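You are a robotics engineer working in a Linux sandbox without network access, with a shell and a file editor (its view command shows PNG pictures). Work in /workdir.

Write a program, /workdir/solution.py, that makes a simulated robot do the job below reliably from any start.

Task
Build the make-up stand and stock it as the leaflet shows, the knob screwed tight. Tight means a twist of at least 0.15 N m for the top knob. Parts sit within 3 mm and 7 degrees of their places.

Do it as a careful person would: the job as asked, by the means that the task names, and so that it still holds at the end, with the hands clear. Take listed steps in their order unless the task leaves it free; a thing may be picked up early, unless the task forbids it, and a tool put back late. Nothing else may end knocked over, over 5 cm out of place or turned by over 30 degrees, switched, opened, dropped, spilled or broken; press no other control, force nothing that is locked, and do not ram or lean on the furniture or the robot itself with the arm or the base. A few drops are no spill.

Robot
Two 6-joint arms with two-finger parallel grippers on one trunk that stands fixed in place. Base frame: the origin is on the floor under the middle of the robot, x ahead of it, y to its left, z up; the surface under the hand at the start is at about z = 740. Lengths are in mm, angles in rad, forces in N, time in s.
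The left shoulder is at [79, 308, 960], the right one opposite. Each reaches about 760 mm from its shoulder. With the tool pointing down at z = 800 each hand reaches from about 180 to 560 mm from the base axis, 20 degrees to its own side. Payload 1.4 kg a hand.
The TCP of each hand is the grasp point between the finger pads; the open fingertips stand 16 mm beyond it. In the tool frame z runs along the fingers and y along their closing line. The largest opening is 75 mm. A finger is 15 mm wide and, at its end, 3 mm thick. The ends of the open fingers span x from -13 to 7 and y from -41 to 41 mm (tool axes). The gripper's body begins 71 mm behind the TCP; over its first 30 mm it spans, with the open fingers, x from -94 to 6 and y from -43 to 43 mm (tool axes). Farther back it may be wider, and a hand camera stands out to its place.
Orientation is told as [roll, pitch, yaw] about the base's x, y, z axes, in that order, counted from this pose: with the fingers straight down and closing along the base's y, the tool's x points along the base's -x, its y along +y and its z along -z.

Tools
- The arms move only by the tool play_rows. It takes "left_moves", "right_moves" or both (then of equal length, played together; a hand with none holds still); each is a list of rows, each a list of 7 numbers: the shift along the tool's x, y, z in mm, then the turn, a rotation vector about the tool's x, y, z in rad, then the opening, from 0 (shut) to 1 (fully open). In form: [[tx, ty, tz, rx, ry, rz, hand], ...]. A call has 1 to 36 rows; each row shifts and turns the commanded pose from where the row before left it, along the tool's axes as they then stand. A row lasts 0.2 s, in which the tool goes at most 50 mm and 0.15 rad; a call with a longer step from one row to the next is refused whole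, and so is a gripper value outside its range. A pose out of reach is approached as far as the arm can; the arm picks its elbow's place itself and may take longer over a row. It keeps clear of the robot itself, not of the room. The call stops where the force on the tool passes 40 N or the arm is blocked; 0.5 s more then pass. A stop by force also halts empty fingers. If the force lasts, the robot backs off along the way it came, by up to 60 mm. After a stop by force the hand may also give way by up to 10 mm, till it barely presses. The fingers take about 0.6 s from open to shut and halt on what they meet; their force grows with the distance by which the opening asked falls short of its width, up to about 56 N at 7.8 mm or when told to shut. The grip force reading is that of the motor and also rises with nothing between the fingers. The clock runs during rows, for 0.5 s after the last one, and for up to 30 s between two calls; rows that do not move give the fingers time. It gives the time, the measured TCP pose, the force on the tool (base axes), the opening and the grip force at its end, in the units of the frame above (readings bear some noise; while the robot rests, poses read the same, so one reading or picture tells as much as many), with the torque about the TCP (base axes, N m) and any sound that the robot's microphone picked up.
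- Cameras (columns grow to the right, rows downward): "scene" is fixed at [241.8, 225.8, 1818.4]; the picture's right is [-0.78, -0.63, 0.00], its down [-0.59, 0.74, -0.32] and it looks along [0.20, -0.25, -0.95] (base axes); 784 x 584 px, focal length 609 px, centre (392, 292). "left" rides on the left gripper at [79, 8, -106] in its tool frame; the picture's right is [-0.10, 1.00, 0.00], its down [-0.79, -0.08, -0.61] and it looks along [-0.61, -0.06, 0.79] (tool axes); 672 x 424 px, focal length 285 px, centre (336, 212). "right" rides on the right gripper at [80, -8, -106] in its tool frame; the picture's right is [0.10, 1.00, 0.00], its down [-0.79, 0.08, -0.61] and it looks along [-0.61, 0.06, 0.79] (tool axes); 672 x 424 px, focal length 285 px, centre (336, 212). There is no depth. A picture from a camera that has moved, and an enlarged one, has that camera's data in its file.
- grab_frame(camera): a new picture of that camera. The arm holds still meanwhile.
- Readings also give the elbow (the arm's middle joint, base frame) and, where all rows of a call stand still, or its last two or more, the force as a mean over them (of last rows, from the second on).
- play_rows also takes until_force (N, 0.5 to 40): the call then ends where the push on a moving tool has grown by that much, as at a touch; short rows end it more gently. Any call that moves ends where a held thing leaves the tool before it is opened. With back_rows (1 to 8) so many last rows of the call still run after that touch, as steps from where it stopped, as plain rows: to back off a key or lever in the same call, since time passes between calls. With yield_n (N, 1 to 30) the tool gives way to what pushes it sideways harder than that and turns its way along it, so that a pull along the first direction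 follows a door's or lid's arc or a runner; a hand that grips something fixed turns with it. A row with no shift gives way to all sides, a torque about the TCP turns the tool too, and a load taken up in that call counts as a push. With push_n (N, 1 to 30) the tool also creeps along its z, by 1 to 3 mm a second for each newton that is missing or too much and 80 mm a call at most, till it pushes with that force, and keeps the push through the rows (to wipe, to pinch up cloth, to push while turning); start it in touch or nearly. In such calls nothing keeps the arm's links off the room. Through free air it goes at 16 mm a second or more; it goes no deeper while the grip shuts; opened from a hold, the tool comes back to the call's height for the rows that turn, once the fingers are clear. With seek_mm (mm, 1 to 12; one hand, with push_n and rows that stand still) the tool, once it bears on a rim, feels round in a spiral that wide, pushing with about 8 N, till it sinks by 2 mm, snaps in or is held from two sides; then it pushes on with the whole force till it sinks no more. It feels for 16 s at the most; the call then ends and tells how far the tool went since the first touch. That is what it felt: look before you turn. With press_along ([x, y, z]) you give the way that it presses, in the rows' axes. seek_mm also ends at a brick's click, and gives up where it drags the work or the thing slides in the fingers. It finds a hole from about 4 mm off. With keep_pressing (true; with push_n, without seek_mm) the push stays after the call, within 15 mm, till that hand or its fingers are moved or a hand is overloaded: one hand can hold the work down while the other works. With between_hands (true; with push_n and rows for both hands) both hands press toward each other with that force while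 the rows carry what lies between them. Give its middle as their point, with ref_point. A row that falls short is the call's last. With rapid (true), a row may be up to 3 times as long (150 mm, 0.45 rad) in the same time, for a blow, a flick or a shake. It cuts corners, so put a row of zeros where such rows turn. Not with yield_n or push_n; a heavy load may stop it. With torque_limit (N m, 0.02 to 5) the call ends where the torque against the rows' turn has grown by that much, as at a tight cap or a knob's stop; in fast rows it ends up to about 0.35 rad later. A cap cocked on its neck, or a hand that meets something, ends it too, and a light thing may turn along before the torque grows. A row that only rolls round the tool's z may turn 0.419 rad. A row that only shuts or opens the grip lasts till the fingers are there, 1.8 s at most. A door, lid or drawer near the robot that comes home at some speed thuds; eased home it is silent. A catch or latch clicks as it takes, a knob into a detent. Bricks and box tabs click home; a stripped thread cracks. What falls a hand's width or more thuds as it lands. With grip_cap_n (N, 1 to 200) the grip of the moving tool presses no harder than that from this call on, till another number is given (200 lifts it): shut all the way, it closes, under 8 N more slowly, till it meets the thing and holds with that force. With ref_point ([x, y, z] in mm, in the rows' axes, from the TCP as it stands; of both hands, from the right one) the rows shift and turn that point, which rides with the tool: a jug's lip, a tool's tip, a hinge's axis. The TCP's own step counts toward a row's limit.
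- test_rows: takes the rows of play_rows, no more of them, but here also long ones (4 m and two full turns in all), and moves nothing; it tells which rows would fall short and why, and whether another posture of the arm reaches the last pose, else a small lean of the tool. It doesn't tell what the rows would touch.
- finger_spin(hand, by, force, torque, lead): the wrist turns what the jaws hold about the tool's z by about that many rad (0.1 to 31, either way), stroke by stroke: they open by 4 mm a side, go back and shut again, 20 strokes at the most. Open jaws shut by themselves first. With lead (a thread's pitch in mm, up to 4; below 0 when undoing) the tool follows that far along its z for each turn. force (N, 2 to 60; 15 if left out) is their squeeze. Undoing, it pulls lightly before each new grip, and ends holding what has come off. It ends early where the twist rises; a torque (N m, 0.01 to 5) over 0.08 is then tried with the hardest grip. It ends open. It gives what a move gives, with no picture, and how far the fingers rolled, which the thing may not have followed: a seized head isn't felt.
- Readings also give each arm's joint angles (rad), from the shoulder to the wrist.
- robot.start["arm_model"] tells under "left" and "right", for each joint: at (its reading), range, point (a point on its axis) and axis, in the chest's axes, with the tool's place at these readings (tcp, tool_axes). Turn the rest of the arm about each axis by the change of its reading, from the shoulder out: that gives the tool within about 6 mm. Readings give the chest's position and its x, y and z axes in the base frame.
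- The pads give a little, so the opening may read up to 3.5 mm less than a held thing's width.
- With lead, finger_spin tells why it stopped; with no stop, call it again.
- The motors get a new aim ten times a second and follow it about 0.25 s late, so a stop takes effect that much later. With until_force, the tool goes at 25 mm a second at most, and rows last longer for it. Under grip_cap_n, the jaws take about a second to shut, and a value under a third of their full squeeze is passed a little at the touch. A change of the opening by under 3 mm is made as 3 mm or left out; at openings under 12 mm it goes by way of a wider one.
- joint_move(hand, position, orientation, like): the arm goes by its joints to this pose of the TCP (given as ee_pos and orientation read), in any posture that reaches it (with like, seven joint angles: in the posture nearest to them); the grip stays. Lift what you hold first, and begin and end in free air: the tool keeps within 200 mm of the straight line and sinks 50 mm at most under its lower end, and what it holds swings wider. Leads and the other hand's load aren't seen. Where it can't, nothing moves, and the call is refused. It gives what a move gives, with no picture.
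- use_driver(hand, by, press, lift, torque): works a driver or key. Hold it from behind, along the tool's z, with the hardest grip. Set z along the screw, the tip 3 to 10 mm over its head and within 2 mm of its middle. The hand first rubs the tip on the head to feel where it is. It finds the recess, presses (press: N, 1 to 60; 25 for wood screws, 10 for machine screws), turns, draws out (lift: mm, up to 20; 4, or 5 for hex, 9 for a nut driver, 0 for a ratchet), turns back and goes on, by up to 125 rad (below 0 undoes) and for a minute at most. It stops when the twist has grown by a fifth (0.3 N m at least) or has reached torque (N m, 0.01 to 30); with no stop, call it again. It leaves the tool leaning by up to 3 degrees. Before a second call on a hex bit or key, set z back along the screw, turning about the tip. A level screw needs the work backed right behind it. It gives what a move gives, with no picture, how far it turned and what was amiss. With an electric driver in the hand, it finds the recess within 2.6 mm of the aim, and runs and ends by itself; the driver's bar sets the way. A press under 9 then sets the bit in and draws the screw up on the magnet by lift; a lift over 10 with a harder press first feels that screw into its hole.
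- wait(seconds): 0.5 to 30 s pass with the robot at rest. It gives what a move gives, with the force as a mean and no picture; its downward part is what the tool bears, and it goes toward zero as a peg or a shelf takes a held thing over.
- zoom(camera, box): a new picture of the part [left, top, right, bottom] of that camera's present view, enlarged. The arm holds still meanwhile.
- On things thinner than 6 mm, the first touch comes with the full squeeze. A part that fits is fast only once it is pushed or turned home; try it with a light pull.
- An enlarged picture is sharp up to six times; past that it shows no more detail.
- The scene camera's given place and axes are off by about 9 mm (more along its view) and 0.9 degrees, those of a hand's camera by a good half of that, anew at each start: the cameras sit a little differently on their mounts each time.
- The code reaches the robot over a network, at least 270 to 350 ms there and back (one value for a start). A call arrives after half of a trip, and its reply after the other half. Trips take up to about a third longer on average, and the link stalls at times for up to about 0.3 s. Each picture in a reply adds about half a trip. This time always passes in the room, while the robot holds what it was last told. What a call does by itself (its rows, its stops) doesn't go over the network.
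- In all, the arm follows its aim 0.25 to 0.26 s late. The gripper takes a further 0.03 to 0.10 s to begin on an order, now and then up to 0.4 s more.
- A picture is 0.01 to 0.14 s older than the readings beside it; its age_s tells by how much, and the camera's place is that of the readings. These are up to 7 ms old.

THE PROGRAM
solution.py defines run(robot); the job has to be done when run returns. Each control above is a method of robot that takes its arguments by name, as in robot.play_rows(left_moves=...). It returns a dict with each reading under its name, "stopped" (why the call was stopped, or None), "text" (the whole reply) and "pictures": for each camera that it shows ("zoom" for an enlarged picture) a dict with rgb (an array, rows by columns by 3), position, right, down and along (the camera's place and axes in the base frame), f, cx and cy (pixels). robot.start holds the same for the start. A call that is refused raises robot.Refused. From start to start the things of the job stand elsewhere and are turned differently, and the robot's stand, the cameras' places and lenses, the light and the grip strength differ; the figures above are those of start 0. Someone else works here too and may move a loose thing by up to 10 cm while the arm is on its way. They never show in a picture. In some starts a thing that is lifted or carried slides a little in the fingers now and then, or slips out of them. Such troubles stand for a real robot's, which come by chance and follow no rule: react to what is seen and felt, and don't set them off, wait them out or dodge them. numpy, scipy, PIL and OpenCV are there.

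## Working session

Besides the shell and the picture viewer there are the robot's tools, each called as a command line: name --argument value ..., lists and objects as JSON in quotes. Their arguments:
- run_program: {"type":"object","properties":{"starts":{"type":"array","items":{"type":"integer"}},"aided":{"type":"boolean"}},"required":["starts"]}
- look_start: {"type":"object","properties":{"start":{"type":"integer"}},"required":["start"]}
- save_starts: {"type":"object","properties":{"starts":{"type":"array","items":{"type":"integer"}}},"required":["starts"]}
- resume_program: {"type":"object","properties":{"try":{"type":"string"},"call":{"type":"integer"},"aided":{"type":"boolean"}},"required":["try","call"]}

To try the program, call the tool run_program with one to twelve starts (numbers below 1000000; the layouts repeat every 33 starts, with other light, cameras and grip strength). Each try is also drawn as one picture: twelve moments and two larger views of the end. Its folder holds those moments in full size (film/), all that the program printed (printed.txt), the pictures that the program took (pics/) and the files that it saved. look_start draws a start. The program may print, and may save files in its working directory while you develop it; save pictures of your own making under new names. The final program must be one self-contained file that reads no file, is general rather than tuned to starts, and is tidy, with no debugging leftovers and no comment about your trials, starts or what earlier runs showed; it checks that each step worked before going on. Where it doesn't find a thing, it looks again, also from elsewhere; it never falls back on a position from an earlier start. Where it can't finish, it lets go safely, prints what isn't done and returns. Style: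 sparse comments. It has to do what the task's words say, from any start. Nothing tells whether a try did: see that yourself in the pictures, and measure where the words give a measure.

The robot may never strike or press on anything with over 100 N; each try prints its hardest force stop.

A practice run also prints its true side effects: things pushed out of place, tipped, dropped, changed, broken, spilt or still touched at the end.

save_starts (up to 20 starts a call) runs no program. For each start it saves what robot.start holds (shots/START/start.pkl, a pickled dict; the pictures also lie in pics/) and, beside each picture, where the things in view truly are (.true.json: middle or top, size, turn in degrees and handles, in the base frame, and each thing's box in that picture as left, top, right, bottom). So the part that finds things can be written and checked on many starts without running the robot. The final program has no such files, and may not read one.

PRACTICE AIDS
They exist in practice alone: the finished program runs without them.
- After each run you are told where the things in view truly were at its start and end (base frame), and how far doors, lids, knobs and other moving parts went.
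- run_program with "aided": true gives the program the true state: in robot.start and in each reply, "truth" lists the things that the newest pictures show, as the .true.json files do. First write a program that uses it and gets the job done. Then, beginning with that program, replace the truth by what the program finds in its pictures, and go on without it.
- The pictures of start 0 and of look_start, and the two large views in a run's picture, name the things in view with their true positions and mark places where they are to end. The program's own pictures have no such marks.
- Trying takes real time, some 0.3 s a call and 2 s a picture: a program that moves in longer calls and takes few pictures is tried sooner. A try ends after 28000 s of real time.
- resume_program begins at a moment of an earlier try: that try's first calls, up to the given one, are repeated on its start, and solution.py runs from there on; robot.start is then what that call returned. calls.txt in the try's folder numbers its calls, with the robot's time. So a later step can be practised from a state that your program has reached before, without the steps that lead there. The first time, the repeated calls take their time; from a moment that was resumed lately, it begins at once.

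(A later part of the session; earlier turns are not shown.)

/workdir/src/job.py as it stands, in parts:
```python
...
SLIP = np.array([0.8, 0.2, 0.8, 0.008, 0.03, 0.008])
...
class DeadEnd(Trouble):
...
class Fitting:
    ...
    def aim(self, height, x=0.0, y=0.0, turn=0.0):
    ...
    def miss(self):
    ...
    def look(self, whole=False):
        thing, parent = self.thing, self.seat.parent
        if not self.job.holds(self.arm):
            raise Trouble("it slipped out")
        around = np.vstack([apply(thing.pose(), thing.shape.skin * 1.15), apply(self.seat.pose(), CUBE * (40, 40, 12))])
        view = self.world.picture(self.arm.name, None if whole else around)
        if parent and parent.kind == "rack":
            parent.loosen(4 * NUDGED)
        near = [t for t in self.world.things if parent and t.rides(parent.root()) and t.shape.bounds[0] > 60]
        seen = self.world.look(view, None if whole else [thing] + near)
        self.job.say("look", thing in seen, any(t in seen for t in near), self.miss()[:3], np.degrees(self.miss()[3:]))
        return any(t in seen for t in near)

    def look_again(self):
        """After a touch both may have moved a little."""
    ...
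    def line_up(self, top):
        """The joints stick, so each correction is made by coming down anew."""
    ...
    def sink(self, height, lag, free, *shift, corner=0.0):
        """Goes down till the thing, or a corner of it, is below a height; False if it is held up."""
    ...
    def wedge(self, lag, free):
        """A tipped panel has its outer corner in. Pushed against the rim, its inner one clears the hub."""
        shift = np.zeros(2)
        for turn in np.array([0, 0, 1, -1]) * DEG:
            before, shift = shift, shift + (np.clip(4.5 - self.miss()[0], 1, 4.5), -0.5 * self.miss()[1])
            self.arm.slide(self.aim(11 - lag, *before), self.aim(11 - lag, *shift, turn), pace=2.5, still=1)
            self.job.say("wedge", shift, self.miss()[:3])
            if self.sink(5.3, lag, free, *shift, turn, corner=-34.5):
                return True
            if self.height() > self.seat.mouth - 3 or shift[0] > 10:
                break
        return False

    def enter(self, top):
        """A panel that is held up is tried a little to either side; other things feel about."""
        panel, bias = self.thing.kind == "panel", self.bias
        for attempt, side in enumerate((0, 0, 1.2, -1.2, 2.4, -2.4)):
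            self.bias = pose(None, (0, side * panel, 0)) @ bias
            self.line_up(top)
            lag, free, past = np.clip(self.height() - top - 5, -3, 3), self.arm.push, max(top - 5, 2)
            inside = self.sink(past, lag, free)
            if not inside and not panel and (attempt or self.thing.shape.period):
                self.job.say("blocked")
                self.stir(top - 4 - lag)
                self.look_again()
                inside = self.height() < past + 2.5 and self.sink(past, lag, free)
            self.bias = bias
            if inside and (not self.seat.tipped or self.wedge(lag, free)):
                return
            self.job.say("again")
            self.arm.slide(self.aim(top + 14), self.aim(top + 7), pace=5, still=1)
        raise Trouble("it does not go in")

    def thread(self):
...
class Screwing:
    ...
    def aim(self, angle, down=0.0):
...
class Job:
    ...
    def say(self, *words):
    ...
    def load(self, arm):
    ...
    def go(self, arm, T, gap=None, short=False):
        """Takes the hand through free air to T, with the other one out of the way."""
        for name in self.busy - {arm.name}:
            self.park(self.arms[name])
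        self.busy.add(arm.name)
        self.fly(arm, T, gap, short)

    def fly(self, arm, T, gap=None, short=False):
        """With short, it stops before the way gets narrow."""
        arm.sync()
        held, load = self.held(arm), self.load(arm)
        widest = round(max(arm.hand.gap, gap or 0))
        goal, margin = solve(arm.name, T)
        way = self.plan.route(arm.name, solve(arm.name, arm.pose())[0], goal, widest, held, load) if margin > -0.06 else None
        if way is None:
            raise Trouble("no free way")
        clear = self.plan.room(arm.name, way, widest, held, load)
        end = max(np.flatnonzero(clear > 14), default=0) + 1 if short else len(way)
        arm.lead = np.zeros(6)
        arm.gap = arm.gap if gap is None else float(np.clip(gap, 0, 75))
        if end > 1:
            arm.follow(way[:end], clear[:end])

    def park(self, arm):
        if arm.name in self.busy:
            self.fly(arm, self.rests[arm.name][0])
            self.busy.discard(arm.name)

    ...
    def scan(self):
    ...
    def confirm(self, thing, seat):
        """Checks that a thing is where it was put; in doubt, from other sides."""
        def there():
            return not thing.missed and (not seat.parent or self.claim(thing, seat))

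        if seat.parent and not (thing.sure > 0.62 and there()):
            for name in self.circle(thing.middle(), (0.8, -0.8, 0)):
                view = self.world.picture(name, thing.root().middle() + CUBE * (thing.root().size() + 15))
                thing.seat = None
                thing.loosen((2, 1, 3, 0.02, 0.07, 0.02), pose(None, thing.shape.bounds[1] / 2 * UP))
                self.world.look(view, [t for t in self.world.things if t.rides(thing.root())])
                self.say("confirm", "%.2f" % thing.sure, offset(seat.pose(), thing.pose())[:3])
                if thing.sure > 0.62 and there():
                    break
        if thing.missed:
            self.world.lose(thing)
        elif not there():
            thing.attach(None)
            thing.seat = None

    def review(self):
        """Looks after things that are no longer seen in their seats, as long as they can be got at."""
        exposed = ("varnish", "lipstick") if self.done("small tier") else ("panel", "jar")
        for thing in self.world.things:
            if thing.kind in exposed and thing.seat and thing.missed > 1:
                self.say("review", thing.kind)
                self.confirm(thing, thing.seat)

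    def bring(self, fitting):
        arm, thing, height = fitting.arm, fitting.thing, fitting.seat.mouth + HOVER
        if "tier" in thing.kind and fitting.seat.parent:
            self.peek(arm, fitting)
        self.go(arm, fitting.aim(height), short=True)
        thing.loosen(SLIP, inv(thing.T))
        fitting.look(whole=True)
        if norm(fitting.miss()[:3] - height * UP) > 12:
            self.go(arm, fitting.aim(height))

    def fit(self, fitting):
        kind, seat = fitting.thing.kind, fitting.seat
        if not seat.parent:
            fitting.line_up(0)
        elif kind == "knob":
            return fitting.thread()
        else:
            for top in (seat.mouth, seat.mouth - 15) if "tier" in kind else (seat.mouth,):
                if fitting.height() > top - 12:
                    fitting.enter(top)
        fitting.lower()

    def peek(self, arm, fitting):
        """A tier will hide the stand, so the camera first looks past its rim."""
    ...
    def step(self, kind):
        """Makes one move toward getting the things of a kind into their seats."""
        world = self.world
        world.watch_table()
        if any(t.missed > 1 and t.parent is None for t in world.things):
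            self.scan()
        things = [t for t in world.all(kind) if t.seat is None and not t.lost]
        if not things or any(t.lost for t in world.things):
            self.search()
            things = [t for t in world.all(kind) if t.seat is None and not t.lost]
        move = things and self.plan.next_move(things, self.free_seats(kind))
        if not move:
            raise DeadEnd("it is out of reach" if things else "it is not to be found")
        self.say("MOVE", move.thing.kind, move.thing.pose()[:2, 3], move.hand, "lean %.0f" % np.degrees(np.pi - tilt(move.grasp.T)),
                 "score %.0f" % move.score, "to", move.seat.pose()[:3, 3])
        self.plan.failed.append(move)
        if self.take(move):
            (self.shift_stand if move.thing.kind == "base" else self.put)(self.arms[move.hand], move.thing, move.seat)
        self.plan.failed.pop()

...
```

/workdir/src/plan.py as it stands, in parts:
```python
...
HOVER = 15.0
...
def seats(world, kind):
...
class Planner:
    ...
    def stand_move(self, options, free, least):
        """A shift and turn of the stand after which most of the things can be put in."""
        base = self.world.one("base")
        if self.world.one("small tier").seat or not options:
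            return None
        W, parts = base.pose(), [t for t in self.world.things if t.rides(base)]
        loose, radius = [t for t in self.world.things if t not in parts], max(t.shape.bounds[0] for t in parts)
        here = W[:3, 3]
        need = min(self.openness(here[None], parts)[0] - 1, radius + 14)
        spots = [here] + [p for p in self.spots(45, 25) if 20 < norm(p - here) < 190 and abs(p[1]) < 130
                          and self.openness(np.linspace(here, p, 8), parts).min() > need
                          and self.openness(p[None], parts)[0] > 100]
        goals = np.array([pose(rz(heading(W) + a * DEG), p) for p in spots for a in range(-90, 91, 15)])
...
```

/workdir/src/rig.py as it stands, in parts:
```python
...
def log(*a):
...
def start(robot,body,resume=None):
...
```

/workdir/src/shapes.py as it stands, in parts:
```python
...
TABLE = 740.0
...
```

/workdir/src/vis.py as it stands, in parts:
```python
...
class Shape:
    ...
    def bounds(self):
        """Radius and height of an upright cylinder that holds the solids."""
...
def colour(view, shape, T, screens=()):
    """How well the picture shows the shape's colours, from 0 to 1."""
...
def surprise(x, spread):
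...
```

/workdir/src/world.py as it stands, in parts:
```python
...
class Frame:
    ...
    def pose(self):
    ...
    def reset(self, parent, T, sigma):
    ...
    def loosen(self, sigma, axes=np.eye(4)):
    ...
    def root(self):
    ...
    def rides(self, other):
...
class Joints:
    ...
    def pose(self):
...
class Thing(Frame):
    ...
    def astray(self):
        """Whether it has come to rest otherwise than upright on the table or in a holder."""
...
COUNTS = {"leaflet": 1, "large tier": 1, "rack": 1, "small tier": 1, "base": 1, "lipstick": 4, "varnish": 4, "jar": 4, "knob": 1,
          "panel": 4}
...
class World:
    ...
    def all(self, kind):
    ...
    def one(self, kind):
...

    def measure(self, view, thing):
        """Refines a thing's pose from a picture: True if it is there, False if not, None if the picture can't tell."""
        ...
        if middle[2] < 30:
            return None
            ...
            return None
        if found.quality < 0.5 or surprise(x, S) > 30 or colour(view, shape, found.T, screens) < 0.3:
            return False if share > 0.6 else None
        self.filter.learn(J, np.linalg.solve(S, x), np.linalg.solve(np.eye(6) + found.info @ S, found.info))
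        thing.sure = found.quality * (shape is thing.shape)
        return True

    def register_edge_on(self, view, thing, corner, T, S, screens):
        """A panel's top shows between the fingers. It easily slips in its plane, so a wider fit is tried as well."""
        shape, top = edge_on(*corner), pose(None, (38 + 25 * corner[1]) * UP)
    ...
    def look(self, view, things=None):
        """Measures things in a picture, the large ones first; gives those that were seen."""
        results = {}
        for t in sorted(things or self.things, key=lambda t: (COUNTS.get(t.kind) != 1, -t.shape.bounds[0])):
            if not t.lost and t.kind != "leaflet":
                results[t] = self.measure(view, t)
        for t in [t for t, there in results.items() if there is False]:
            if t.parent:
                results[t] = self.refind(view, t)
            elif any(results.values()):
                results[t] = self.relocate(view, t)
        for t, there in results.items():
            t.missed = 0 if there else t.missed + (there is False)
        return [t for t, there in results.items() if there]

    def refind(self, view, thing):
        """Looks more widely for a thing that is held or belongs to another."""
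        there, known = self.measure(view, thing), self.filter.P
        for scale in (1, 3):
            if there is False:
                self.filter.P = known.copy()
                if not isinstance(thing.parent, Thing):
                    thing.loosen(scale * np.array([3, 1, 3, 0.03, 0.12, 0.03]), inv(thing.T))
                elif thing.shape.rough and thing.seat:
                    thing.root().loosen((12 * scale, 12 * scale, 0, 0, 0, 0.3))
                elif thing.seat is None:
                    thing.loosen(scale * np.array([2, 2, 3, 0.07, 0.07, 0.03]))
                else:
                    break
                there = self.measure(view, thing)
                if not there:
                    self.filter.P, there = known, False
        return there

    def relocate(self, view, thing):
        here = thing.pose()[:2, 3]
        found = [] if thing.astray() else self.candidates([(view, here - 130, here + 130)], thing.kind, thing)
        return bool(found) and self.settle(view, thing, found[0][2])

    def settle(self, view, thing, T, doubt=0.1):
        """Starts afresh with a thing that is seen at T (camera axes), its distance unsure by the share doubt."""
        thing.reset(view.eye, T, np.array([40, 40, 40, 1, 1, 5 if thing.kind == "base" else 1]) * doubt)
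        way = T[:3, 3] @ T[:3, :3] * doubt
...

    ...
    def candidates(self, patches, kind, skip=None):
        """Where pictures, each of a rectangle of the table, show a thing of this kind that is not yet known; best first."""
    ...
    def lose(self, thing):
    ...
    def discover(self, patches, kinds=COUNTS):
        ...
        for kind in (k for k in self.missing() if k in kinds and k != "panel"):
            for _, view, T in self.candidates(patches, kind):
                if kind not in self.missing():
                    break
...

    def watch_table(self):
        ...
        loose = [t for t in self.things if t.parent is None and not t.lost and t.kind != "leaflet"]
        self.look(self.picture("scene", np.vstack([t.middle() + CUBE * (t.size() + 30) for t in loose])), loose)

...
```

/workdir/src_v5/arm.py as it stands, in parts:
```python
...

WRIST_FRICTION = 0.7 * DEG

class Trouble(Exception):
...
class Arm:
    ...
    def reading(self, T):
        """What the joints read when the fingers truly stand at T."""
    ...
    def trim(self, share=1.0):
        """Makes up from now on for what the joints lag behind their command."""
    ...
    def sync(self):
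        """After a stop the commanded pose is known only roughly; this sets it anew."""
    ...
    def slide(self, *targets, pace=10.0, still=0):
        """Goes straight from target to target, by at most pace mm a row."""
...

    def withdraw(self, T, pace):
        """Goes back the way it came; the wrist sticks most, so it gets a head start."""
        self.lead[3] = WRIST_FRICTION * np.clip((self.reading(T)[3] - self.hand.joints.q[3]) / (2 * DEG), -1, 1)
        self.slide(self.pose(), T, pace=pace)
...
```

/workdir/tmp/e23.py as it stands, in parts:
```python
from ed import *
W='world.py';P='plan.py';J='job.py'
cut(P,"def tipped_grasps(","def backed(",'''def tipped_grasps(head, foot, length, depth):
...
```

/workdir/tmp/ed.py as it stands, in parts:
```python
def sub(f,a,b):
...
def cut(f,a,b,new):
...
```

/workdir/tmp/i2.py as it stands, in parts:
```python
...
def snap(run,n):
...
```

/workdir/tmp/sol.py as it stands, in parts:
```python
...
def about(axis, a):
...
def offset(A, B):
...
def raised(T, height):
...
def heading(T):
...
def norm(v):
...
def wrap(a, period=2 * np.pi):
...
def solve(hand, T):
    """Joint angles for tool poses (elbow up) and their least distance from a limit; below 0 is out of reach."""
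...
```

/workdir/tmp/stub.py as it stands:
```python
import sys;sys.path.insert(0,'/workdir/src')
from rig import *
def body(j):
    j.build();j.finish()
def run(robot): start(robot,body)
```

```bash
cd /workdir; cp tmp/stub.py solution.py; grep -E 'RES|skip|Trace' runs/035_start0/log.txt | cut -c1-150
```

```text
skip 510 22 -20
skip 560 34 20
skip 540 28 -32
skip 533 34 -66
RES left 470 22 120 0 [ 4.2  1.9 -3.4] [ 3.7  0.6 -6.4] [-0.5 -0.4  0.6  0.  -0.1 -0.6] [1 1 0 1 1 1]
RES left 470 22 120 1 [ 6.1  2.3 -3.2] [ 6.   1.9 -7.4] [-0.5 -0.4  0.6  0.  -0.1 -0.6] [1 1 0 1 1 1]
RES left 470 22 120 2 [4.4 1.7 0.5] [ 2.4 -0.4 -6.3] [-0.5 -0.4  0.6  0.  -0.1 -0.6] [1 1 0 1 1 1]
RES left 470 22 120 3 [5.7 0.6 2.9] [ 4.2 -0.1 -6.9] [-0.5 -0.4  0.6  0.  -0.1 -0.6] [1 1 0 1 1 1]
RES left 470 22 120 4 [ 4.6  2.3 -3.5] [ 4.6  1.8 -5.6] [-0.5 -0.4  0.6  0.  -0.1 -0.6] [1 1 0 1 1 1]
RES right 540 34 47 0 [ 8.6 -5.1  5.2] [ 3.9 -0.  -6.9] [ 0.4  1.7 -3.2  1.4  0.1  0.4] [1 1 1 1 1 1]
RES right 540 34 47 1 [4.4 0.3 5.4] [ 3.9 -0.2 -5.9] [ 0.4  1.6 -3.   1.3  0.1  0.4] [1 1 1 1 1 1]
RES right 540 34 47 2 [ 6.  -3.7  1.1] [ 2.5 -1.4 -7.7] [ 0.4  1.6 -3.1  1.3  0.1  0.4] [1 1 1 1 1 1]
RES right 540 34 47 3 [ 5.3  0.6 -0.3] [ 4.   0.4 -6.9] [ 0.4  1.6 -3.1  1.3  0.1  0.4] [1 1 1 1 1 1]
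RES right 540 34 47 4 [ 9.2 -6.   3.4] [ 5.5 -1.7 -3.8] [ 0.4  1.6 -3.1  1.4  0.1  0.4] [1 1 1 1 1 1]
RES right 500 22 25 0 [ 9.8 -2.5  5.6] [ 5.7  0.  -3.1] [ 0.2  1.8 -3.4  1.6  0.1  0.2] [1 1 1 1 1 1]
RES right 500 22 25 1 [ 3.7 -0.2  2.5] [ 3.5 -0.1 -5.5] [ 0.2  1.9 -3.5  1.6  0.1  0.2] [1 1 1 1 1 1]
RES right 500 22 25 2 [ 6.  -2.5  1.7] [ 3.6 -2.6 -5.8] [ 0.2  1.9 -3.6  1.6  0.1  0.2] [1 1 1 1 1 1]
RES right 500 22 25 3 [ 4.8 -0.7  1.3] [ 5.3 -0.5 -5.6] [ 0.2  1.9 -3.5  1.6  0.1  0.2] [1 1 1 1 1 1]
RES right 500 22 25 4 [10.  -2.7  1.8] [ 8.3 -2.2 -1.3] [ 0.2  1.9 -3.5  1.6  0.1  0.2] [1 1 1 1 1 1]
RES right 500 22 -145 0 [ 6.4 -1.7 -4.9] [ 5.5 -0.9 -7.6] [-0.3 -0.8  1.3 -0.4 -0.1 -0.3] [1 1 0 0 1 1]
RES right 500 22 -145 1 [ 5.9 -0.6 -2.5] [ 4.6  0.5 -5.9] [-0.3 -0.8  1.4 -0.4 -0.1 -0.3] [1 1 0 0 1 1]
RES right 500 22 -145 2 [ 4.7  0.7 -0.5] [ 5.6 -0.9 -7.9] [-0.3 -0.8  1.3 -0.4 -0.1 -0.3] [1 1 0 0 1 1]
RES right 500 22 -145 3 [ 3.9 -0.1  3.1] [ 5.  -0.7 -7.2] [-0.3 -0.8  1.3 -0.4 -0.1 -0.3] [1 1 0 0 1 1]
RES right 500 22 -145 4 [ 5.5 -1.3 -7.8] [ 4.8 -1.  -9.8] [-0.3 -0.8  1.4 -0.4 -0.1 -0.3] [1 1 0 0 1 1]
```

```bash
cd /workdir; cat > tmp/w2.py <<'E'
import pickle,numpy as np
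np.set_printoptions(precision=2,suppress=True,linewidth=200)
D=pickle.load(open('/workdir/runs/035_start0/D.pkl','rb'))
p=None
for name,r,lean,ang,S,tag,c,q,m in D:
    if p is not None and S in(0,3) and ang!=120: print(ang,S,tag.ljust(5),'dc',np.degrees(c-p[0]),'dq',np.degrees(q-p[1]),'lag',np.degrees(c-q))
    p=c,q
E
python tmp/w2.py
```

```text
47 0 up    dc [  2.73  24.67 -45.65  15.59   4.82  14.87] dq [  2.87  24.47 -46.19  15.71   6.1   16.26] lag [ 0.03 -0.22  1.02 -1.12 -0.7  -0.55]
47 0 line  dc [-0.   -1.72  5.45 -3.73  0.   -0.  ] dq [ 0.05 -1.01  5.18 -3.47 -0.08 -0.05] lag [-0.01 -0.93  1.29 -1.38 -0.62 -0.5 ]
47 0 up    dc [-0.05  1.03 -5.15  3.69 -0.18 -0.09] dq [-0.04 -0.06 -3.86  1.84 -0.11 -0.02] lag [-0.03  0.16 -0.    0.47 -0.69 -0.57]
47 0 line  dc [ 0.   -1.72  5.45 -3.73  0.    0.  ] dq [-0.03 -0.96  4.97 -2.43 -0.15 -0.08] lag [ 0.   -0.61  0.48 -0.83 -0.54 -0.5 ]
47 0 sink  dc [ 0.   -1.11  4.49 -3.38  0.    0.  ] dq [ 0.03 -1.39  4.91 -3.71 -0.07 -0.01] lag [-0.03 -0.33  0.06 -0.5  -0.47 -0.49]
47 0 shift dc [ 0.37  1.66 -3.17  1.38  0.12  0.38] dq [ 0.34  0.94 -2.68  0.1   0.04  0.13] lag [ 0.    0.39 -0.43  0.78 -0.39 -0.23]
47 0 down  dc [-0.   -0.58  2.54 -1.96 -0.   -0.  ] dq [-0.01 -0.1   2.66 -0.98  0.02 -0.07] lag [ 0.01 -0.09 -0.55 -0.2  -0.4  -0.17]
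47 0 line  dc [-0.37  0.03 -3.87  3.97 -0.12 -0.38] dq [-0.29  0.66 -4.83  4.36 -0.18 -0.12] lag [-0.07 -0.72  0.41 -0.6  -0.34 -0.43]
47 3 up    dc [ 0.12  1.88 -5.8   3.53 -0.31 -0.  ] dq [ 0.17  0.79 -4.51  1.27 -0.03  0.14] lag [ 0.01  0.42 -0.65  1.17 -0.62 -0.44]
47 3 line  dc [-0.   -1.72  5.45 -3.73  0.    0.  ] dq [ 0.01 -0.5   3.66 -1.48 -0.08 -0.02] lag [ 0.   -0.8   1.14 -1.08 -0.55 -0.42]
47 3 sink  dc [ 0.   -1.26  5.24 -3.98  0.    0.  ] dq [-0.04 -0.99  4.95 -3.7  -0.07 -0.08] lag [ 0.05 -1.07  1.43 -1.36 -0.47 -0.34]
47 3 shift dc [ 0.67  2.6  -4.06  2.72  1.52  1.78] dq [ 0.7   1.84 -3.51  1.45  0.76  0.95] lag [ 0.02 -0.32  0.88 -0.09  0.28  0.49]
47 3 down  dc [-0.3  -1.52  3.42 -3.3  -1.4  -1.4 ] dq [-0.22 -0.7   2.85 -1.94 -0.36 -0.53] lag [-0.06 -1.14  1.45 -1.45 -0.75 -0.39]
47 3 line  dc [-0.37  0.18 -4.61  4.56 -0.12 -0.38] dq [-0.34  1.07 -6.24  5.15 -0.31 -0.3 ] lag [-0.09 -2.03  3.08 -2.05 -0.56 -0.47]
25 0 up    dc [ 2.96 -3.24  3.26  4.87 14.69 22.94] dq [ 2.7  -3.27  3.18  5.23 13.8  22.04] lag [ 0.22 -0.6   0.3  -0.95  0.3   0.49]
25 0 line  dc [-0.   -0.85  3.67 -2.82  0.   -0.  ] dq [ 0.07 -0.95  3.85 -3.35  0.01  0.12] lag [ 0.15 -0.5   0.12 -0.42  0.29  0.37]
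25 0 up    dc [-0.    1.79 -5.93  4.1   0.13  0.07] dq [ 0.04  1.14 -5.76  2.96  0.03  0.01] lag [ 0.1   0.15 -0.06  0.72  0.39  0.44]
25 0 line  dc [-0.   -0.85  3.67 -2.82 -0.   -0.  ] dq [-0.03  0.1   2.31 -1.08 -0.01 -0.07] lag [ 0.13 -0.8   1.3  -1.02  0.4   0.51]
25 0 sink  dc [ 0.   -0.75  4.55 -3.79  0.    0.  ] dq [ 0.03 -0.78  5.05 -3.84  0.03  0.04] lag [ 0.1  -0.78  0.81 -0.98  0.37  0.47]
25 0 shift dc [ 0.21  1.84 -3.43  1.57  0.05  0.21] dq [ 0.2   1.1  -3.24  0.61  0.02  0.19] lag [ 0.12 -0.04  0.61 -0.02  0.4   0.48]
25 0 down  dc [-0.   -0.28  1.95 -1.66  0.   -0.  ] dq [ 0.06  0.34  1.28 -0.42  0.01  0.04] lag [ 0.05 -0.66  1.28 -1.26  0.39  0.44]
25 0 line  dc [-0.21 -0.8  -3.06  3.89 -0.05 -0.21] dq [-0.25 -0.38 -3.19  3.87  0.02  0.  ] lag [ 0.09 -1.09  1.41 -1.25  0.32  0.24]
25 3 up    dc [ 0.18  0.66 -3.14  2.53 -0.35 -0.2 ] dq [ 0.29 -0.1  -2.53  0.85  0.04  0.03] lag [ 0.1  -0.61  1.6  -0.23 -0.56 -0.34]
25 3 line  dc [ 0.   -0.85  3.67 -2.82  0.    0.  ] dq [-0.05 -0.3   3.44 -1.46 -0.23 -0.07] lag [ 0.15 -1.15  1.83 -1.6  -0.33 -0.27]
25 3 sink  dc [-0.   -0.65  3.77 -3.12 -0.   -0.  ] dq [ 0.05 -0.74  4.15 -3.41  0.01  0.05] lag [ 0.1  -1.06  1.45 -1.3  -0.34 -0.32]
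25 3 shift dc [ 0.51  2.89 -4.53  3.02  1.45  1.61] dq [ 0.44  1.93 -3.89  1.8   0.82  0.72] lag [ 0.17 -0.11  0.81 -0.08  0.29  0.57]
25 3 down  dc [-0.3  -1.33  3.04 -3.11 -1.4  -1.4 ] dq [-0.24 -0.23  2.01 -1.75 -0.79 -0.62] lag [ 0.11 -1.2   1.84 -1.43 -0.32 -0.21]
25 3 line  dc [-0.21 -0.91 -2.27  3.2  -0.05 -0.21] dq [-0.22 -0.78 -2.35  3.31  0.02 -0.24] lag [ 0.12 -1.33  1.92 -1.54 -0.38 -0.18]
-145 0 up    dc [ -3.82 -16.78  30.08 -22.64 -11.27 -10.96] dq [ -3.74 -17.94  31.83 -23.46 -11.34 -10.7 ] lag [-0.12 -0.06 -0.01 -0.58 -0.43 -0.53]
-145 0 line  dc [-0.    0.24  1.66 -1.9   0.   -0.  ] dq [-0.14  0.06  1.48 -1.83 -0.12 -0.24] lag [ 0.02  0.12  0.16 -0.66 -0.31 -0.3 ]
-145 0 up    dc [ 0.06 -0.1  -1.61  1.83  0.03  0.1 ] dq [ 0.    0.04 -1.48  0.7   0.   -0.07] lag [ 0.07 -0.02  0.03  0.47 -0.28 -0.12]
-145 0 line  dc [ 0.    0.24  1.66 -1.9   0.    0.  ] dq [-0.03 -0.06  1.75 -0.77 -0.04 -0.01] lag [ 0.11  0.29 -0.06 -0.66 -0.24 -0.12]
-145 0 sink  dc [ 0.    0.4   1.91 -2.3   0.    0.  ] dq [ 0.01  0.45  1.6  -2.21  0.03  0.06] lag [ 0.1   0.24  0.24 -0.75 -0.27 -0.17]
-145 0 sink  dc [-0.    0.1   0.41 -0.51 -0.   -0.  ] dq [ 0.01  0.27  0.12 -0.4   0.    0.  ] lag [ 0.09  0.07  0.52 -0.86 -0.27 -0.18]
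-145 0 shift dc [-0.35 -0.82  1.35 -0.42 -0.14 -0.34] dq [-0.35 -0.38  1.59 -0.41 -0.17 -0.34] lag [ 0.09 -0.37  0.29 -0.87 -0.24 -0.17]
-145 0 down  dc [ 0.    0.29  0.96 -1.25  0.    0.  ] dq [ 0.   -0.04  0.78 -1.13  0.03  0.02] lag [ 0.09 -0.05  0.47 -0.99 -0.26 -0.19]
-145 0 line  dc [ 0.35  0.04 -4.62  4.48  0.14  0.34] dq [ 0.32  0.05 -4.53  4.32  0.02  0.03] lag [ 0.12 -0.06  0.37 -0.83 -0.14  0.12]
-145 3 up    dc [ 0.05 -0.16 -1.85  1.92  0.31  0.16] dq [ 0.01 -0.   -1.81  0.71  0.09 -0.  ] lag [ 0.11  0.32 -0.6   0.89  0.49  0.53]
-145 3 line  dc [-0.    0.24  1.66 -1.9  -0.   -0.  ] dq [ 0.01  0.19  1.41 -0.55  0.18  0.04] lag [ 0.1   0.37 -0.34 -0.46  0.31  0.49]
-145 3 sink  dc [ 0.    0.39  1.89 -2.28  0.    0.  ] dq [ 0.07  0.21  1.8  -2.28  0.07  0.04] lag [ 0.03  0.55 -0.25 -0.46  0.24  0.45]
-145 3 sink  dc [-0.    0.1   0.41 -0.51  0.   -0.  ] dq [-0.01  0.35 -0.17 -0.18 -0.   -0.01] lag [ 0.03  0.3   0.32 -0.79  0.24  0.45]
-145 3 shift dc [-0.65 -1.82  1.35 -0.42 -1.54 -1.74] dq [-0.55 -1.51  1.98 -0.86 -0.77 -0.7 ] lag [-0.07 -0.01 -0.31 -0.35 -0.53 -0.58]
-145 3 down  dc [ 0.3   1.29  0.96 -1.25  1.4   1.4 ] dq [ 0.11  0.96  0.57 -0.87  0.3   0.09] lag [ 0.12  0.32  0.08 -0.73  0.57  0.73]
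-145 3 line  dc [ 0.35  0.04 -4.61  4.46  0.14  0.34] dq [ 0.33  0.13 -4.8   4.53  0.18  0.33] lag [ 0.14  0.23  0.27 -0.8   0.53  0.74]
```

```bash
cd /workdir; cp -r src src_v6
cat > tmp/e1.py <<'E'
from ed import *
# arm: slack-aware short move
sub('arm.py','WRIST_FRICTION = 0.7 * DEG','SLACK = np.array([0.05, 0.38, 0.28, 0.66, 0.35, 0.4]) * DEG')
sub('arm.py','self.lead[3] = WRIST_FRICTION * np.clip(','self.lead[3] = SLACK[3] * np.clip(')
sub('arm.py','''    def withdraw(self''','''    def sidestep(self, T, lag):
        """A short move off the way down, on which the tool trails by lag; joints that turn back get a head start."""
        lead, here = self.lead, self.reading(self.pose())
        down, way = (np.clip((self.reading(U) - here) / (0.3 * DEG), -1, 1) for U in (raised(self.pose(), -9), T))
        self.lead = lead + SLACK * (way - down)
        self.slide(raised(T, -lag), pace=2.5, still=1)
        self.lead = lead

    def withdraw(self''')
cut('job.py','        shift = np.zeros(2)\n','    def enter(','''        shift = np.zeros(2)
        for turn in np.array([0, 0, 1, -1]) * DEG:
            shift += np.clip(4.5 - self.miss()[0], 1, 4.5), -0.5 * self.miss()[1]
            self.arm.sidestep(self.aim(9.7, *shift, turn), lag)
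            self.job.say("wedge", shift, self.miss()[:3])
            if self.sink(5.3, lag, free, *shift, turn, corner=-34.5):
                return True
            if self.height() > self.seat.mouth - 3 or self.miss()[0] > 6 or shift[0] > 10:
                break
        return False

''')
cut('job.py','        """A panel that is held up is tried','            self.line_up(top)','''        """A panel that is held up is tried a little to either side, a tier a little turned; other things feel about."""
        panel, bias, turned = self.thing.kind == "panel", self.bias, 0
        for attempt, side in enumerate((0, 0, 1, -1, 2, -2)):
            self.bias = pose(None, (0, 1.2 * side * panel, 0)) @ bias
            if "tier" in self.thing.kind and top < self.seat.mouth:
                self.world.turn_post((side - turned) * 7 * DEG)
                turned = side
''')
sub('job.py','''            self.arm.slide(self.aim(top + 14), self.aim(top + 7), pace=5, still=1)
        raise Trouble("it does not go in")''','''            self.arm.slide(self.aim(top + 14), self.aim(top + 7), pace=5, still=1)
        self.world.turn_post(-turned * 7 * DEG)
        raise Trouble("it does not go in")''')
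sub('job.py','''        return any(t in seen for t in near)

    def look_again''','''        if parent and parent.shape.rough and parent.missed > 2:
            raise Trouble("the stand is not where it was")

    def look_again''')
# approach beside the post
sub('job.py','''        self.busy.add(arm.name)
        self.fly(arm, T, gap, short)
''','''        self.busy.add(arm.name)
        arm.sync()
        arm.lead = np.zeros(6)
        self.fly(arm, T, gap, short)
''')
sub('job.py','''        arm.sync()
        held, load =''','''        held, load =''')
sub('job.py','''        arm.lead = np.zeros(6)
        arm.gap = arm.gap if''','''        arm.gap = arm.gap if''')
sub('job.py','''        if arm.name in self.busy:
            self.fly(''','''        if arm.name in self.busy:
            arm.sync()
            self.fly(''')
cut('job.py','    def bring(','    def fit(','''    def bring(self, fitting):
        """A panel comes down well clear of the post."""
        arm, thing, seat = fitting.arm, fitting.thing, fitting.seat
        if "tier" in thing.kind and seat.parent:
            self.peek(arm, fitting)
        height = seat.mouth + HOVER
        out = next((x for x in (14, 10, 6, 3) if seat.tipped and solve(arm.name, fitting.aim(height + 15, x))[1] > 0.02), 0)
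        self.go(arm, fitting.aim(height, out), short=True)
        thing.loosen(SLIP, inv(thing.T))
        fitting.look(whole=True)
        if norm(fitting.miss()[:3] - (out, 0, height)) > 12:
            arm.trim()
            self.fly(arm, fitting.aim(height, out))

''')
# the stand is known by its tiers
sub('world.py','    def measure(self, view, thing):','    def measure(self, view, thing, least=0.5):')
sub('world.py','''        if found.quality < 0.5 or surprise(x, S) > 30 or colour(view, shape, found.T, screens) < 0.3:
            return False if share > 0.6 else None
''','''        thing.sure = found.quality * (shape is thing.shape)
        if found.quality < least or surprise(x, S) > 30 or colour(view, shape, found.T, screens) < 0.3:
            thing.sure = min(thing.sure, 0.6)
            return False if share > 0.6 or found.count > 120 else None
''')
sub('world.py','''        thing.sure = found.quality * (shape is thing.shape)
        return True
''','''        return True
''')
cut('world.py','        results = {}\n','    def settle(','''        results = {}
        for t in sorted(things or self.things, key=lambda t: (COUNTS.get(t.kind) != 1, -t.shape.bounds[0])):
            if not t.root().lost and t.kind != "leaflet":
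                results[t] = self.follow_tier(view, t) if t.parent and "tier" in t.kind else self.measure(view, t)
        verdicts = [results[t] for t in self.tiers_on() if results.get(t) is not None]
        if verdicts:
            results[self.one("base")] = any(verdicts)
        for t in [t for t, there in results.items() if there is False]:
            if t.parent and "tier" not in t.kind:
                results[t] = self.measure(view, t) or t.seat is None and self.refind(view, t)
            elif not t.parent and any(results.values()):
                results[t] = self.relocate(view, t)
        for t, there in results.items():
            t.missed = 0 if there else t.missed + (there is False)
        return [t for t, there in results.items() if there]

    def tiers_on(self):
        return [t for kind in ("large tier", "small tier") for t in self.all(kind) if t.seat]

    def follow_tier(self, view, tier):
        """A tier has so many edges that a wrong pose fits it fairly, so a clearly better one is sought first."""
        there = self.measure(view, tier, 0.7)
        if there is False:
            there = self.refind(view, tier, max(tier.sure + 0.15, 0.6))
        return there or self.measure(view, tier)

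    def refind(self, view, thing, least=0.5):
        """Looks more widely for a thing that is held or belongs to another."""
        known = self.filter.P
        for scale in (1, 3):
            self.filter.P = known.copy()
            if not isinstance(thing.parent, Thing):
                thing.loosen(scale * np.array([3, 1, 3, 0.03, 0.12, 0.03]), inv(thing.T))
            elif thing.seat:
                thing.root().loosen((12 * scale, 12 * scale, 0, 0, 0, 0.3))
            else:
                thing.loosen(scale * np.array([2, 2, 3, 0.07, 0.07, 0.03]))
            if self.measure(view, thing, least):
                return True
        self.filter.P = known
        return False

    def relocate(self, view, thing):
        patches = [(view, thing.pose()[:2, 3] - 130, thing.pose()[:2, 3] + 130)]
        if thing.kind == "base" and self.tiers_on():
            return self.find_stand(patches)
        found = [] if thing.astray() else self.candidates(patches, thing.kind, thing)
        return bool(found) and self.settle(view, thing, found[0][2])

    def find_stand(self, patches):
        """Once it carries a tier, the stand is known by that."""
        base, tier = self.one("base"), self.tiers_on()[-1]
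        known = self.filter.P, base.T
        found = [(score, view, T) for view, low, high in patches
                 for score, T in scan(view, tier.shape.rough, view.eye.pose(), low, high, TABLE + tier.T[2, 3])[:3]]
        for _, view, T in sorted(found, key=lambda f: -f[0])[:4]:
            self.filter.P = known[0].copy()
            base.reset(None, pose(rz(heading(known[1])), (*T[:2, 3], TABLE)), (5, 5, 0.3, 0.002, 0.002, 0.25))
            if self.measure(view, tier, 0.6):
                for t in self.things:
                    t.missed *= not t.rides(base)
                base.lost = False
                return True
        self.filter.P, base.T = known
        return False

    def turn_post(self, angle):
        """Takes the post to be turned by this much more than was thought."""
        base = self.one("base")
        base.T = base.T @ pose(rz(angle))
        for tier in self.tiers_on():
            tier.T = pose(rz(-angle)) @ tier.T

''')
sub('world.py','''            for _, view, T in self.candidates(patches, kind):
''','''            if kind == "base" and self.tiers_on():
                self.find_stand(patches)
                continue
            for _, view, T in self.candidates(patches, kind):
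''')
sub('world.py','''for t in loose])), loose)''','''for t in loose])), loose + self.tiers_on())''')
sub('job.py','''        move = things and self.plan''','''        if world.one("base").lost:
            raise DeadEnd("the stand is not to be found")
        move = things and self.plan''')
sub('job.py','''        if thing.missed:
            self.world.lose(thing)
        elif not there():''','''        if thing.root() is not thing and (thing.root().missed or thing.root().lost):
            thing.seat = seat if seat in self.seats[thing.kind] else None
        elif thing.missed:
            self.world.lose(thing)
        elif not there():''')
sub('job.py','''thing.seat and thing.missed > 1:''','''thing.seat and thing.missed > 1 and not (base.missed or base.lost):''')
sub('job.py','''        for thing in self.world.things:
            if thing.kind in exposed''','''        base = self.world.one("base")
        for thing in self.world.things:
            if thing.kind in exposed''')
E
PYTHONPATH=/workdir/tmp python tmp/e1.py; grep -n "fitting.look\|\.look(whole" src/job.py; cd runs; grep -hoE "(lar|sma)\*?:0\.[0-6][0-9]/[0-9]+" 034_start{5,17,33,41,36,42,40,48,51,37}/log.txt | awk -F'[:/]' '{k=$1" "($2<0.5?"<.5":"<.7")" "($3>120?"big":"small");c[k]++}END{for(k in c)print k,c[k]}' | sort; grep -hoE "(lar|sma)\*?:[01]\.[0-9][0-9]/[0-9]+" 034_start{5,17,33,41,36,42,40,48,51,37}/log.txt | wc -l
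```

```text
523:        fitting.look(whole=True)
552:            fitting.look(whole=True)
lar <.5 big 4
lar <.5 small 13
lar <.7 big 42
lar <.7 small 36
lar* <.5 big 78
lar* <.7 big 9
sma <.5 big 1
sma <.5 small 15
sma <.7 big 96
sma <.7 small 66
sma* <.7 big 2
3269
```

```bash
cd /workdir; sed -i 's/max(tier.sure + 0.15, 0.6)/max(tier.sure + 0.2, 0.6)/' src/world.py; grep -c "lar\*:0\.[0-4]" runs/034_start*/log.txt | tr '\n' ' '; W=200 tmp/lg.sh 034_start13 148 170; cat > tmp/w3.py <<'E'
from i2 import *
import time
class W(World):
    def trace(s,view,thing,*a):
        if isinstance(thing,str): return
        shape,T,S,f,screens=a
        if f.count>=15 and thing.kind in('large tier','small tier','base'): print('   ',f"{thing.kind[:3]}:{f.quality:.2f}/{f.count}/s{surprise(offset(T,f.T),S):.0f}/d{norm((f.T-T)[:3,3]):.1f}",end='')
for a in sys.argv[1:]:
    run,*ns=a.split(':')
    for n in ns:
        w,v=snap(run,int(n));w.__class__=W;b=w.one('base');p=b.pose();t=time.time()
        seen=w.look(v)
        if b.lost: print(' find',w.find_stand([(v,(230,-620),(830,620))]),end='');seen=w.look(v)
        print('\n',run,n,'%.1fs'%(time.time()-t),p[:3,3],'->',b.pose()[:3,3],'%.1f'%np.degrees(heading(b.pose())-heading(p)),b.lost,[x.kind[:3] for x in seen if x.rides(b)])
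E
cd tmp; OMP_NUM_THREADS=1 python w3.py 034_start43:155:156
```

```text
runs/034_start13/log.txt:0 runs/034_start17/log.txt:0 runs/034_start33/log.txt:0 runs/034_start36/log.txt:1 runs/034_start37/log.txt:0 runs/034_start40/log.txt:0 runs/034_start41/log.txt:0 runs/034_start42/log.txt:1 runs/034_start43/log.txt:0 runs/034_start48/log.txt:0 runs/034_start5/log.txt:14 runs/034_start51/log.txt:21  c149 t265 play l n30 [384.7 -9.3 945. ] F [5.5 -5.1 1.9] tz 0.06 gap 4.1 52.3 
 p65 left f285 lar:0.91/287/s3/d2.1 sma:0.97/319/s2/d1.8 bas:0.81/90/s0/d0.3 pan*:0.85/60/s0/d0.2 pan:0.86/59/s1/d0.4 jar:0.83/96/s1/d1.0 var:0.88/83/s1/d0.7 var:0.81/83/s1/d0.4 var:0.76/29/s1/d0.7 va
## c150 t265 look True True [-5.3 -0.4 117.1] [0. 0.8 0.5]
 c151 t269 play l n10 [385.7 -25.1 863.9] F [-2.2 -3.8 2.5] tz 0.1 gap 4.1 51.3 
 c152 t271 play l n8 [388.3 -16.9 849. ] F [-2. -3.4 3. ] tz 0.05 gap 4.1 51.7 
 c153 t273 play l n6 [389.7 -16.4 849.5] F [-1.3 -3.3 3.8] tz 0.04 gap 4.1 52.2 
 p66 left f483 lar:0.46/201/s7/d2.3 bas:0.14/86/s11/d3.2 pan*:0.27/30/s0/d0.1
## c154 t273 look False False [1.6 3. 21.7] [0.2 -0.3 -0.6]
 c155 t276 play l n6 [389.3 -16.5 848.9] F [-0.6 -4.1 4.2] tz -0.04 gap 4.1 52.3 
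 c156 t278 play l n6 [389.1 -16.6 846.3] F [2.5 -7.8 1.5] tz -0.04 gap 4.1 52.4 
 c157 t280 play l n7 [388.7 -14.7 847.1] F [1. -5.4 2.5] tz -0.08 gap 4.1 52.0 
 p67 left f494 lar:0.49/213/s6/d2.3 bas:0.15/80/s1/d1.1 pan*:0.26/27/s0/d0.1
## c158 t280 look False False [-0.6 2.5 19.6] [0.5 0.1 -0.4]
 c159 t282 play l n6 [388.2 -14.4 847.5] F [4.2 -8.6 2.7] tz -0.08 gap 4.1 51.4 
 p68 left f494 lar:0.45/215/s4/d1.9 bas:0.18/79/s0/d0.7 pan*:0.19/27/s0/d0.0
## c160 t282 look False False [-0.9 1.8 20.1] [0.5 0.2 -0.3]
 c161 t285 play l n6 [387.5 -14.3 848.1] F [4.2 -9.2 1.1] tz -0.08 gap 4.1 51.3 
 p69 left f496 lar:0.47/221/s5/d2.2 bas:0.26/80/s0/d0.3 pan*:0.30/27/s0/d0.2
## c162 t285 look False False [-1.2 1.2 20.4] [0.4 0.2 -0.2]
 c163 t287 play l n5 [386.9 -14.7 840.2] F [0. -5.2 3.6] tz -0.1 gap 4.1 51.9 
 p70 left f499 lar:0.53/209/s6/d2.3 bas:0.29/80/s2/d0.1 pan*:0.00/21/s0/d0.1
## c164 t287 look False True [0.8 1.2 12.2] [0.6 -0.1 0.2]
 c165 t289 play l n2 [386.7 -14.4 837.8] F [1.5 -6.7 3.4] tz -0.05 gap 4.1 52.0 
 p71 left f501 lar:0.54/220/s5/d2.0 bas:0.33/79/s1/d0.2
## c166 t289 look False True [1.3 1.1 9.2] [0.6 -0.2 0.6]
 c167 t291 play l n5 [386. -14.3 838.9] F [-5.5 2.6 -0.6] tz -0.01 gap 4.1 51.6 
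## c167 t291 wedge [3.2 -0.6] [2. -0.1 10.6]
 c168 t293 play l n4 [384.9 -14.5 833.7] F [-4.6 0.2 2.3] tz -0.03 gap 4.1 51.7 
 p72 left f505 lar:0.53/220/s4/d1.8 bas:0.32/77/s2/d0.4
## c169 t293 look False True [1.6 -0.6 5. ] [0.3 0.5 0.4]
 c170 t295 play l n2 [385. -14.3 832.6] F [-0.3 -4.5 3.2] tz 0.02 gap 4.1 52.0 
 p73 left f503 lar:0.56/219/s3/d1.3 bas:0.28/74/s2/d0.4
## c171 t295 look False True [1.8 -0.5 3.4] [0.3 0.4 0.6]
    sma:0.98/447/s4/d2.5    lar:0.25/114/s9/d14.6    lar:0.12/42/s5/d10.3    lar:0.27/33/s1/d4.0 find False    sma:0.98/447/s1/d0.9
 034_start43 155 1.1s [472.1 113.6 762.2] -> [472.2 114.2 762.1] -0.0 True []
    sma:0.98/476/s1/d1.0    lar:0.81/231/s0/d0.8 find True    lar:0.84/220/s0/d0.5    sma:0.98/509/s0/d0.3    bas:0.92/76/s0/d0.0
 034_start43 156 1.1s [472.2 114.2 762.1] -> [456.9 119.9 740.1] -1.3 False ['lar', 'bas', 'pan', 'pan', 'pan', 'pan', 'jar', 'jar']
```

```bash
cd /workdir/tmp; OMP_NUM_THREADS=1 python w3.py 034_start13:66:67:70; cd ..; grep -n "lar\*:0\.[0-4]" runs/034_start5/log.txt runs/034_start51/log.txt | cut -c1-150 | head -12; R=runs/034_start13; python tmp/mont.py tmp/a.png 2 1 $R/ov/065.jpg $R/ov/066.jpg
```

```text
    lar:0.46/201/s7/d2.3    lar:0.59/212/s12/d4.3    lar:0.41/213/s6/d3.3    lar:0.46/201/s7/d2.3    sma:0.98/195/s22/d5.4    bas:0.30/108/s7/d1.5    lar:0.50/207/s3/d1.5    lar:0.51/200/s4/d2.6    lar:0.56/226/s22/d13.7
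 034_start13 66 5.0s [378.3  54.6 740.1] -> [378.6  54.3 740.1] -0.0 False []
    lar:0.49/213/s6/d2.3    lar:0.50/208/s17/d5.4    lar:0.55/219/s7/d3.3    lar:0.49/213/s6/d2.3    sma:0.98/168/s18/d5.0    bas:0.33/107/s4/d1.1    lar:0.51/208/s3/d2.3    lar:0.51/214/s3/d2.5    lar:0.51/206/s6/d6.0
 034_start13 67 4.9s [378.3  54.6 740.1] -> [378.7  54.3 740.1] -0.0 False []
    lar:0.53/209/s6/d2.3    lar:0.47/208/s14/d5.5    lar:0.54/213/s2/d2.6    lar:0.53/209/s6/d2.3    sma:0.97/140/s27/d4.1    bas:0.42/95/s2/d0.0
 034_start13 70 1.3s [378.3  54.6 740.1] -> [379.3  52.5 740.1] -0.6 False ['lar', 'bas']
runs/034_start5/log.txt:93:  p32 left f503 lar*:0.27/441/s24/d1.6 bas:0.65/26/s1/d1.6 lar*:0.27/441/s24/d1.6 lar*:0.79/437/s4/d5.1
runs/034_start5/log.txt:152:  p46 left f511 lar*:0.25/426/s9/d0.9 bas:0.67/33/s0/d0.2 lar*:0.25/426/s9/d0.9 lar*:0.82/431/s3/d5.0
runs/034_start5/log.txt:200:  p58 left f285 lar*:0.26/417/s14/d4.0 sma:0.74/340/s2/d2.5 bas:0.79/211/s0/d1.1 jar:0.72/47/s1/d0.7 lar*:0.23/375/s7/d1.6
runs/034_start5/log.txt:203:  p59 left f513 lar*:0.35/413/s27/d5.4 lar*:0.35/413/s27/d5.4 lar*:0.82/399/s5/d6.0
runs/034_start5/log.txt:440:  p129 left f439 lar*:0.29/459/s4/d0.7 bas:0.77/22/s0/d0.8 lar*:0.29/459/s4/d0.7 lar*:0.87/460/s2/d3.8
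runs/034_start5/log.txt:466:  p136 left f445 lar*:0.44/459/s10/d0.9 bas:0.79/24/s1/d1.3 lar*:0.44/459/s10/d0.9 lar*:0.89/460/s1/d2.1
runs/034_start5/log.txt:501:  p145 left f444 lar*:0.30/459/s2/d0.5 bas:0.71/28/s1/d1.3 lar*:0.30/459/s2/d0.5 lar*:0.88/459/s1/d3.2
runs/034_start5/log.txt:528:  p152 left f444 lar*:0.27/458/s1/d0.4 bas:0.77/26/s1/d1.7 lar*:0.27/458/s1/d0.4 lar*:0.87/460/s2/d3.2
runs/034_start5/log.txt:632:  p184 left f436 lar*:0.19/453/s1/d0.4 bas:0.73/30/s0/d0.5 lar*:0.19/453/s1/d0.4 lar*:0.88/462/s2/d4.1
runs/034_start5/log.txt:658:  p191 left f434 lar*:0.18/451/s2/d0.4 bas:0.73/30/s0/d0.2 lar*:0.18/451/s2/d0.4 lar*:0.88/462/s3/d4.9
runs/034_start5/log.txt:682:  p197 left f442 lar*:0.28/458/s5/d0.7 bas:0.87/31/s0/d0.7 lar*:0.28/458/s5/d0.7 lar*:0.87/460/s1/d3.0
runs/034_start5/log.txt:708:  p204 left f437 lar*:0.24/433/s2/d0.5 bas:0.85/34/s0/d0.4 lar*:0.24/433/s2/d0.5 lar*:0.83/442/s8/d7.5
```

View /workdir/tmp/a.png

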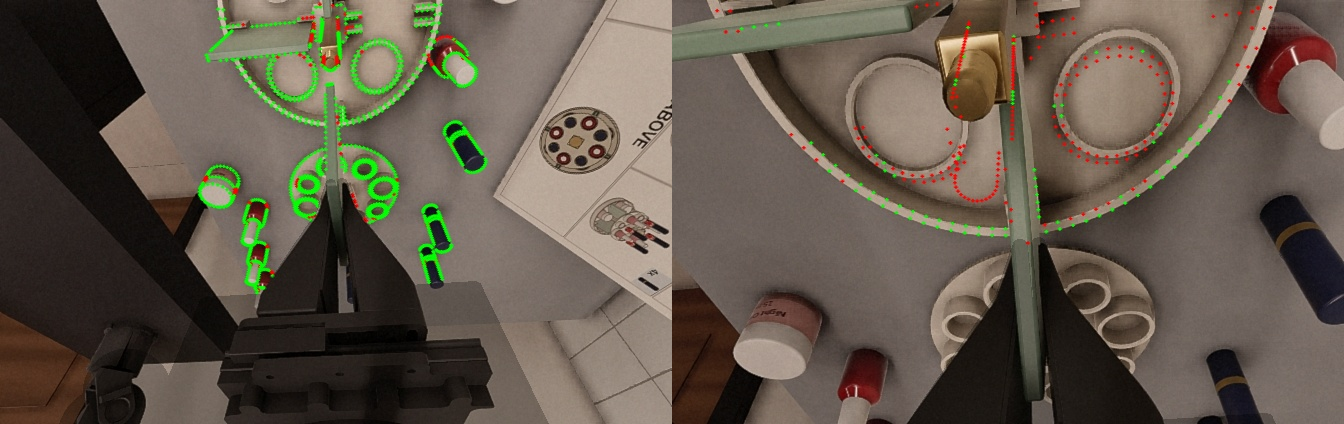

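```bash
cd /workdir/tmp; cat > w4.py <<'E'
from i2 import *
import time,re
class W(World):
    def trace(s,view,thing,*a):
        if isinstance(thing,str): return
        shape,T,S,f,screens=a
        s.q=f"{thing.kind[:3]}:{f.quality:.2f}/{f.count}"
for run in sys.argv[1:]:
    L=[l.split() for l in open(f'/workdir/runs/{run}/log.txt') if ' scene ' in l]
    ns=sorted({int(l[0][1:]) for l in L});ns=[n for n in ns if n>30][::5]
    out=[]
    for n in ns:
        w,v=snap(run,n);w.__class__=W;b=w.one('base');w.q=''
        if not w.tiers_on() or b.parent: continue
        w.look(v,[t for t in w.things if t.parent is None and t is not b]);p=b.pose();b.T=pose(None,(50,-60,0))@b.T@pose(rz(.2));b.lost=True
        ok=w.find_stand([(v,(230,-620),(830,620))])
        out.append(f"{w.q}{'' if ok else '!!'}"+(f" {norm((b.pose()-p)[:3,3]):.0f}mm/{np.degrees(wrap(heading(b.pose())-heading(p))):.0f}" if ok else ''))
    print(run,' | '.join(out))
E
(OMP_NUM_THREADS=1 python w4.py 034_start5 034_start17 034_start33 034_start41 034_start36 033_start3 & OMP_NUM_THREADS=1 python w4.py 034_start42 034_start40 034_start48 034_start51 034_start37 032_start47; wait)
```

```text
034_start5 lar:0.80/601 1mm/-0 | lar:0.67/363 0mm/-0 | lar:0.72/306 1mm/-0 | sma:0.06/519!! | sma:0.95/201 1mm/-0 | sma:0.79/306 1mm/0
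034_start17 lar:0.82/517 1mm/0 | lar:0.29/258!! | sma:0.97/159 2mm/-0 | sma:0.83/370 1mm/-0
034_start33 lar:0.75/504 2mm/-0 | lar:0.68/252 0mm/0 | lar:0.63/174 1mm/28 | sma:0.95/415 1mm/0 | sma:0.74/183 1mm/2
034_start41 lar:0.75/448 0mm/0 | lar:0.71/313 1mm/-0 | sma:0.92/427 1mm/-0 | sma:0.68/283 1mm/0
034_start36 lar:0.70/483 1mm/-1 | lar:0.68/421 1mm/0 | lar:0.62/373 1mm/-0 | sma:0.91/317 1mm/0 | sma:0.17/261!!
033_start3 lar:0.80/208 1mm/1 | lar:0.75/322 1mm/1 | lar:0.75/138 1mm/1 | sma:0.90/332 3mm/1 | sma:0.67/213 5mm/1
034_start42 lar:0.69/490 1mm/0 | lar:0.64/417 0mm/-0 | lar:0.77/149 1mm/-0 | lar:0.74/147 1mm/-0 | sma:0.94/181 1mm/1 | sma:0.80/178 1mm/1
034_start40 lar:0.84/195 1mm/-0 | lar:0.77/609 0mm/-0 | lar:0.65/365 0mm/-0 | lar:0.71/268 0mm/0 | sma:0.92/458 0mm/0 | sma:0.87/392 2mm/0 | sma:0.64/225 2mm/-0
034_start48 lar:0.79/475 1mm/-0 | lar:0.77/471 0mm/-0 | lar:0.78/471 0mm/-0 | lar:0.77/161 1mm/1 | lar:0.71/220 1mm/0 | sma:0.88/402 1mm/-0 | sma:0.79/236 3mm/1
034_start51 lar:0.69/332 1mm/1 | lar:0.81/436 1mm/0 | lar:0.69/450 2mm/-1 | lar:0.64/330 1mm/1 | sma:0.87/395 1mm/0 | sma:0.75/303 1mm/0
034_start37 lar:0.92/24!! | lar:0.67/181 0mm/-0 | lar:0.62/316 1mm/0 | sma:0.92/279 1mm/-0 | sma:0.72/209 1mm/0
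032_start47 lar:0.80/412 0mm/0 | lar:0.74/129 1mm/-0 | sma:0.98/292 0mm/-0 | sma:0.81/120 2mm/1
```

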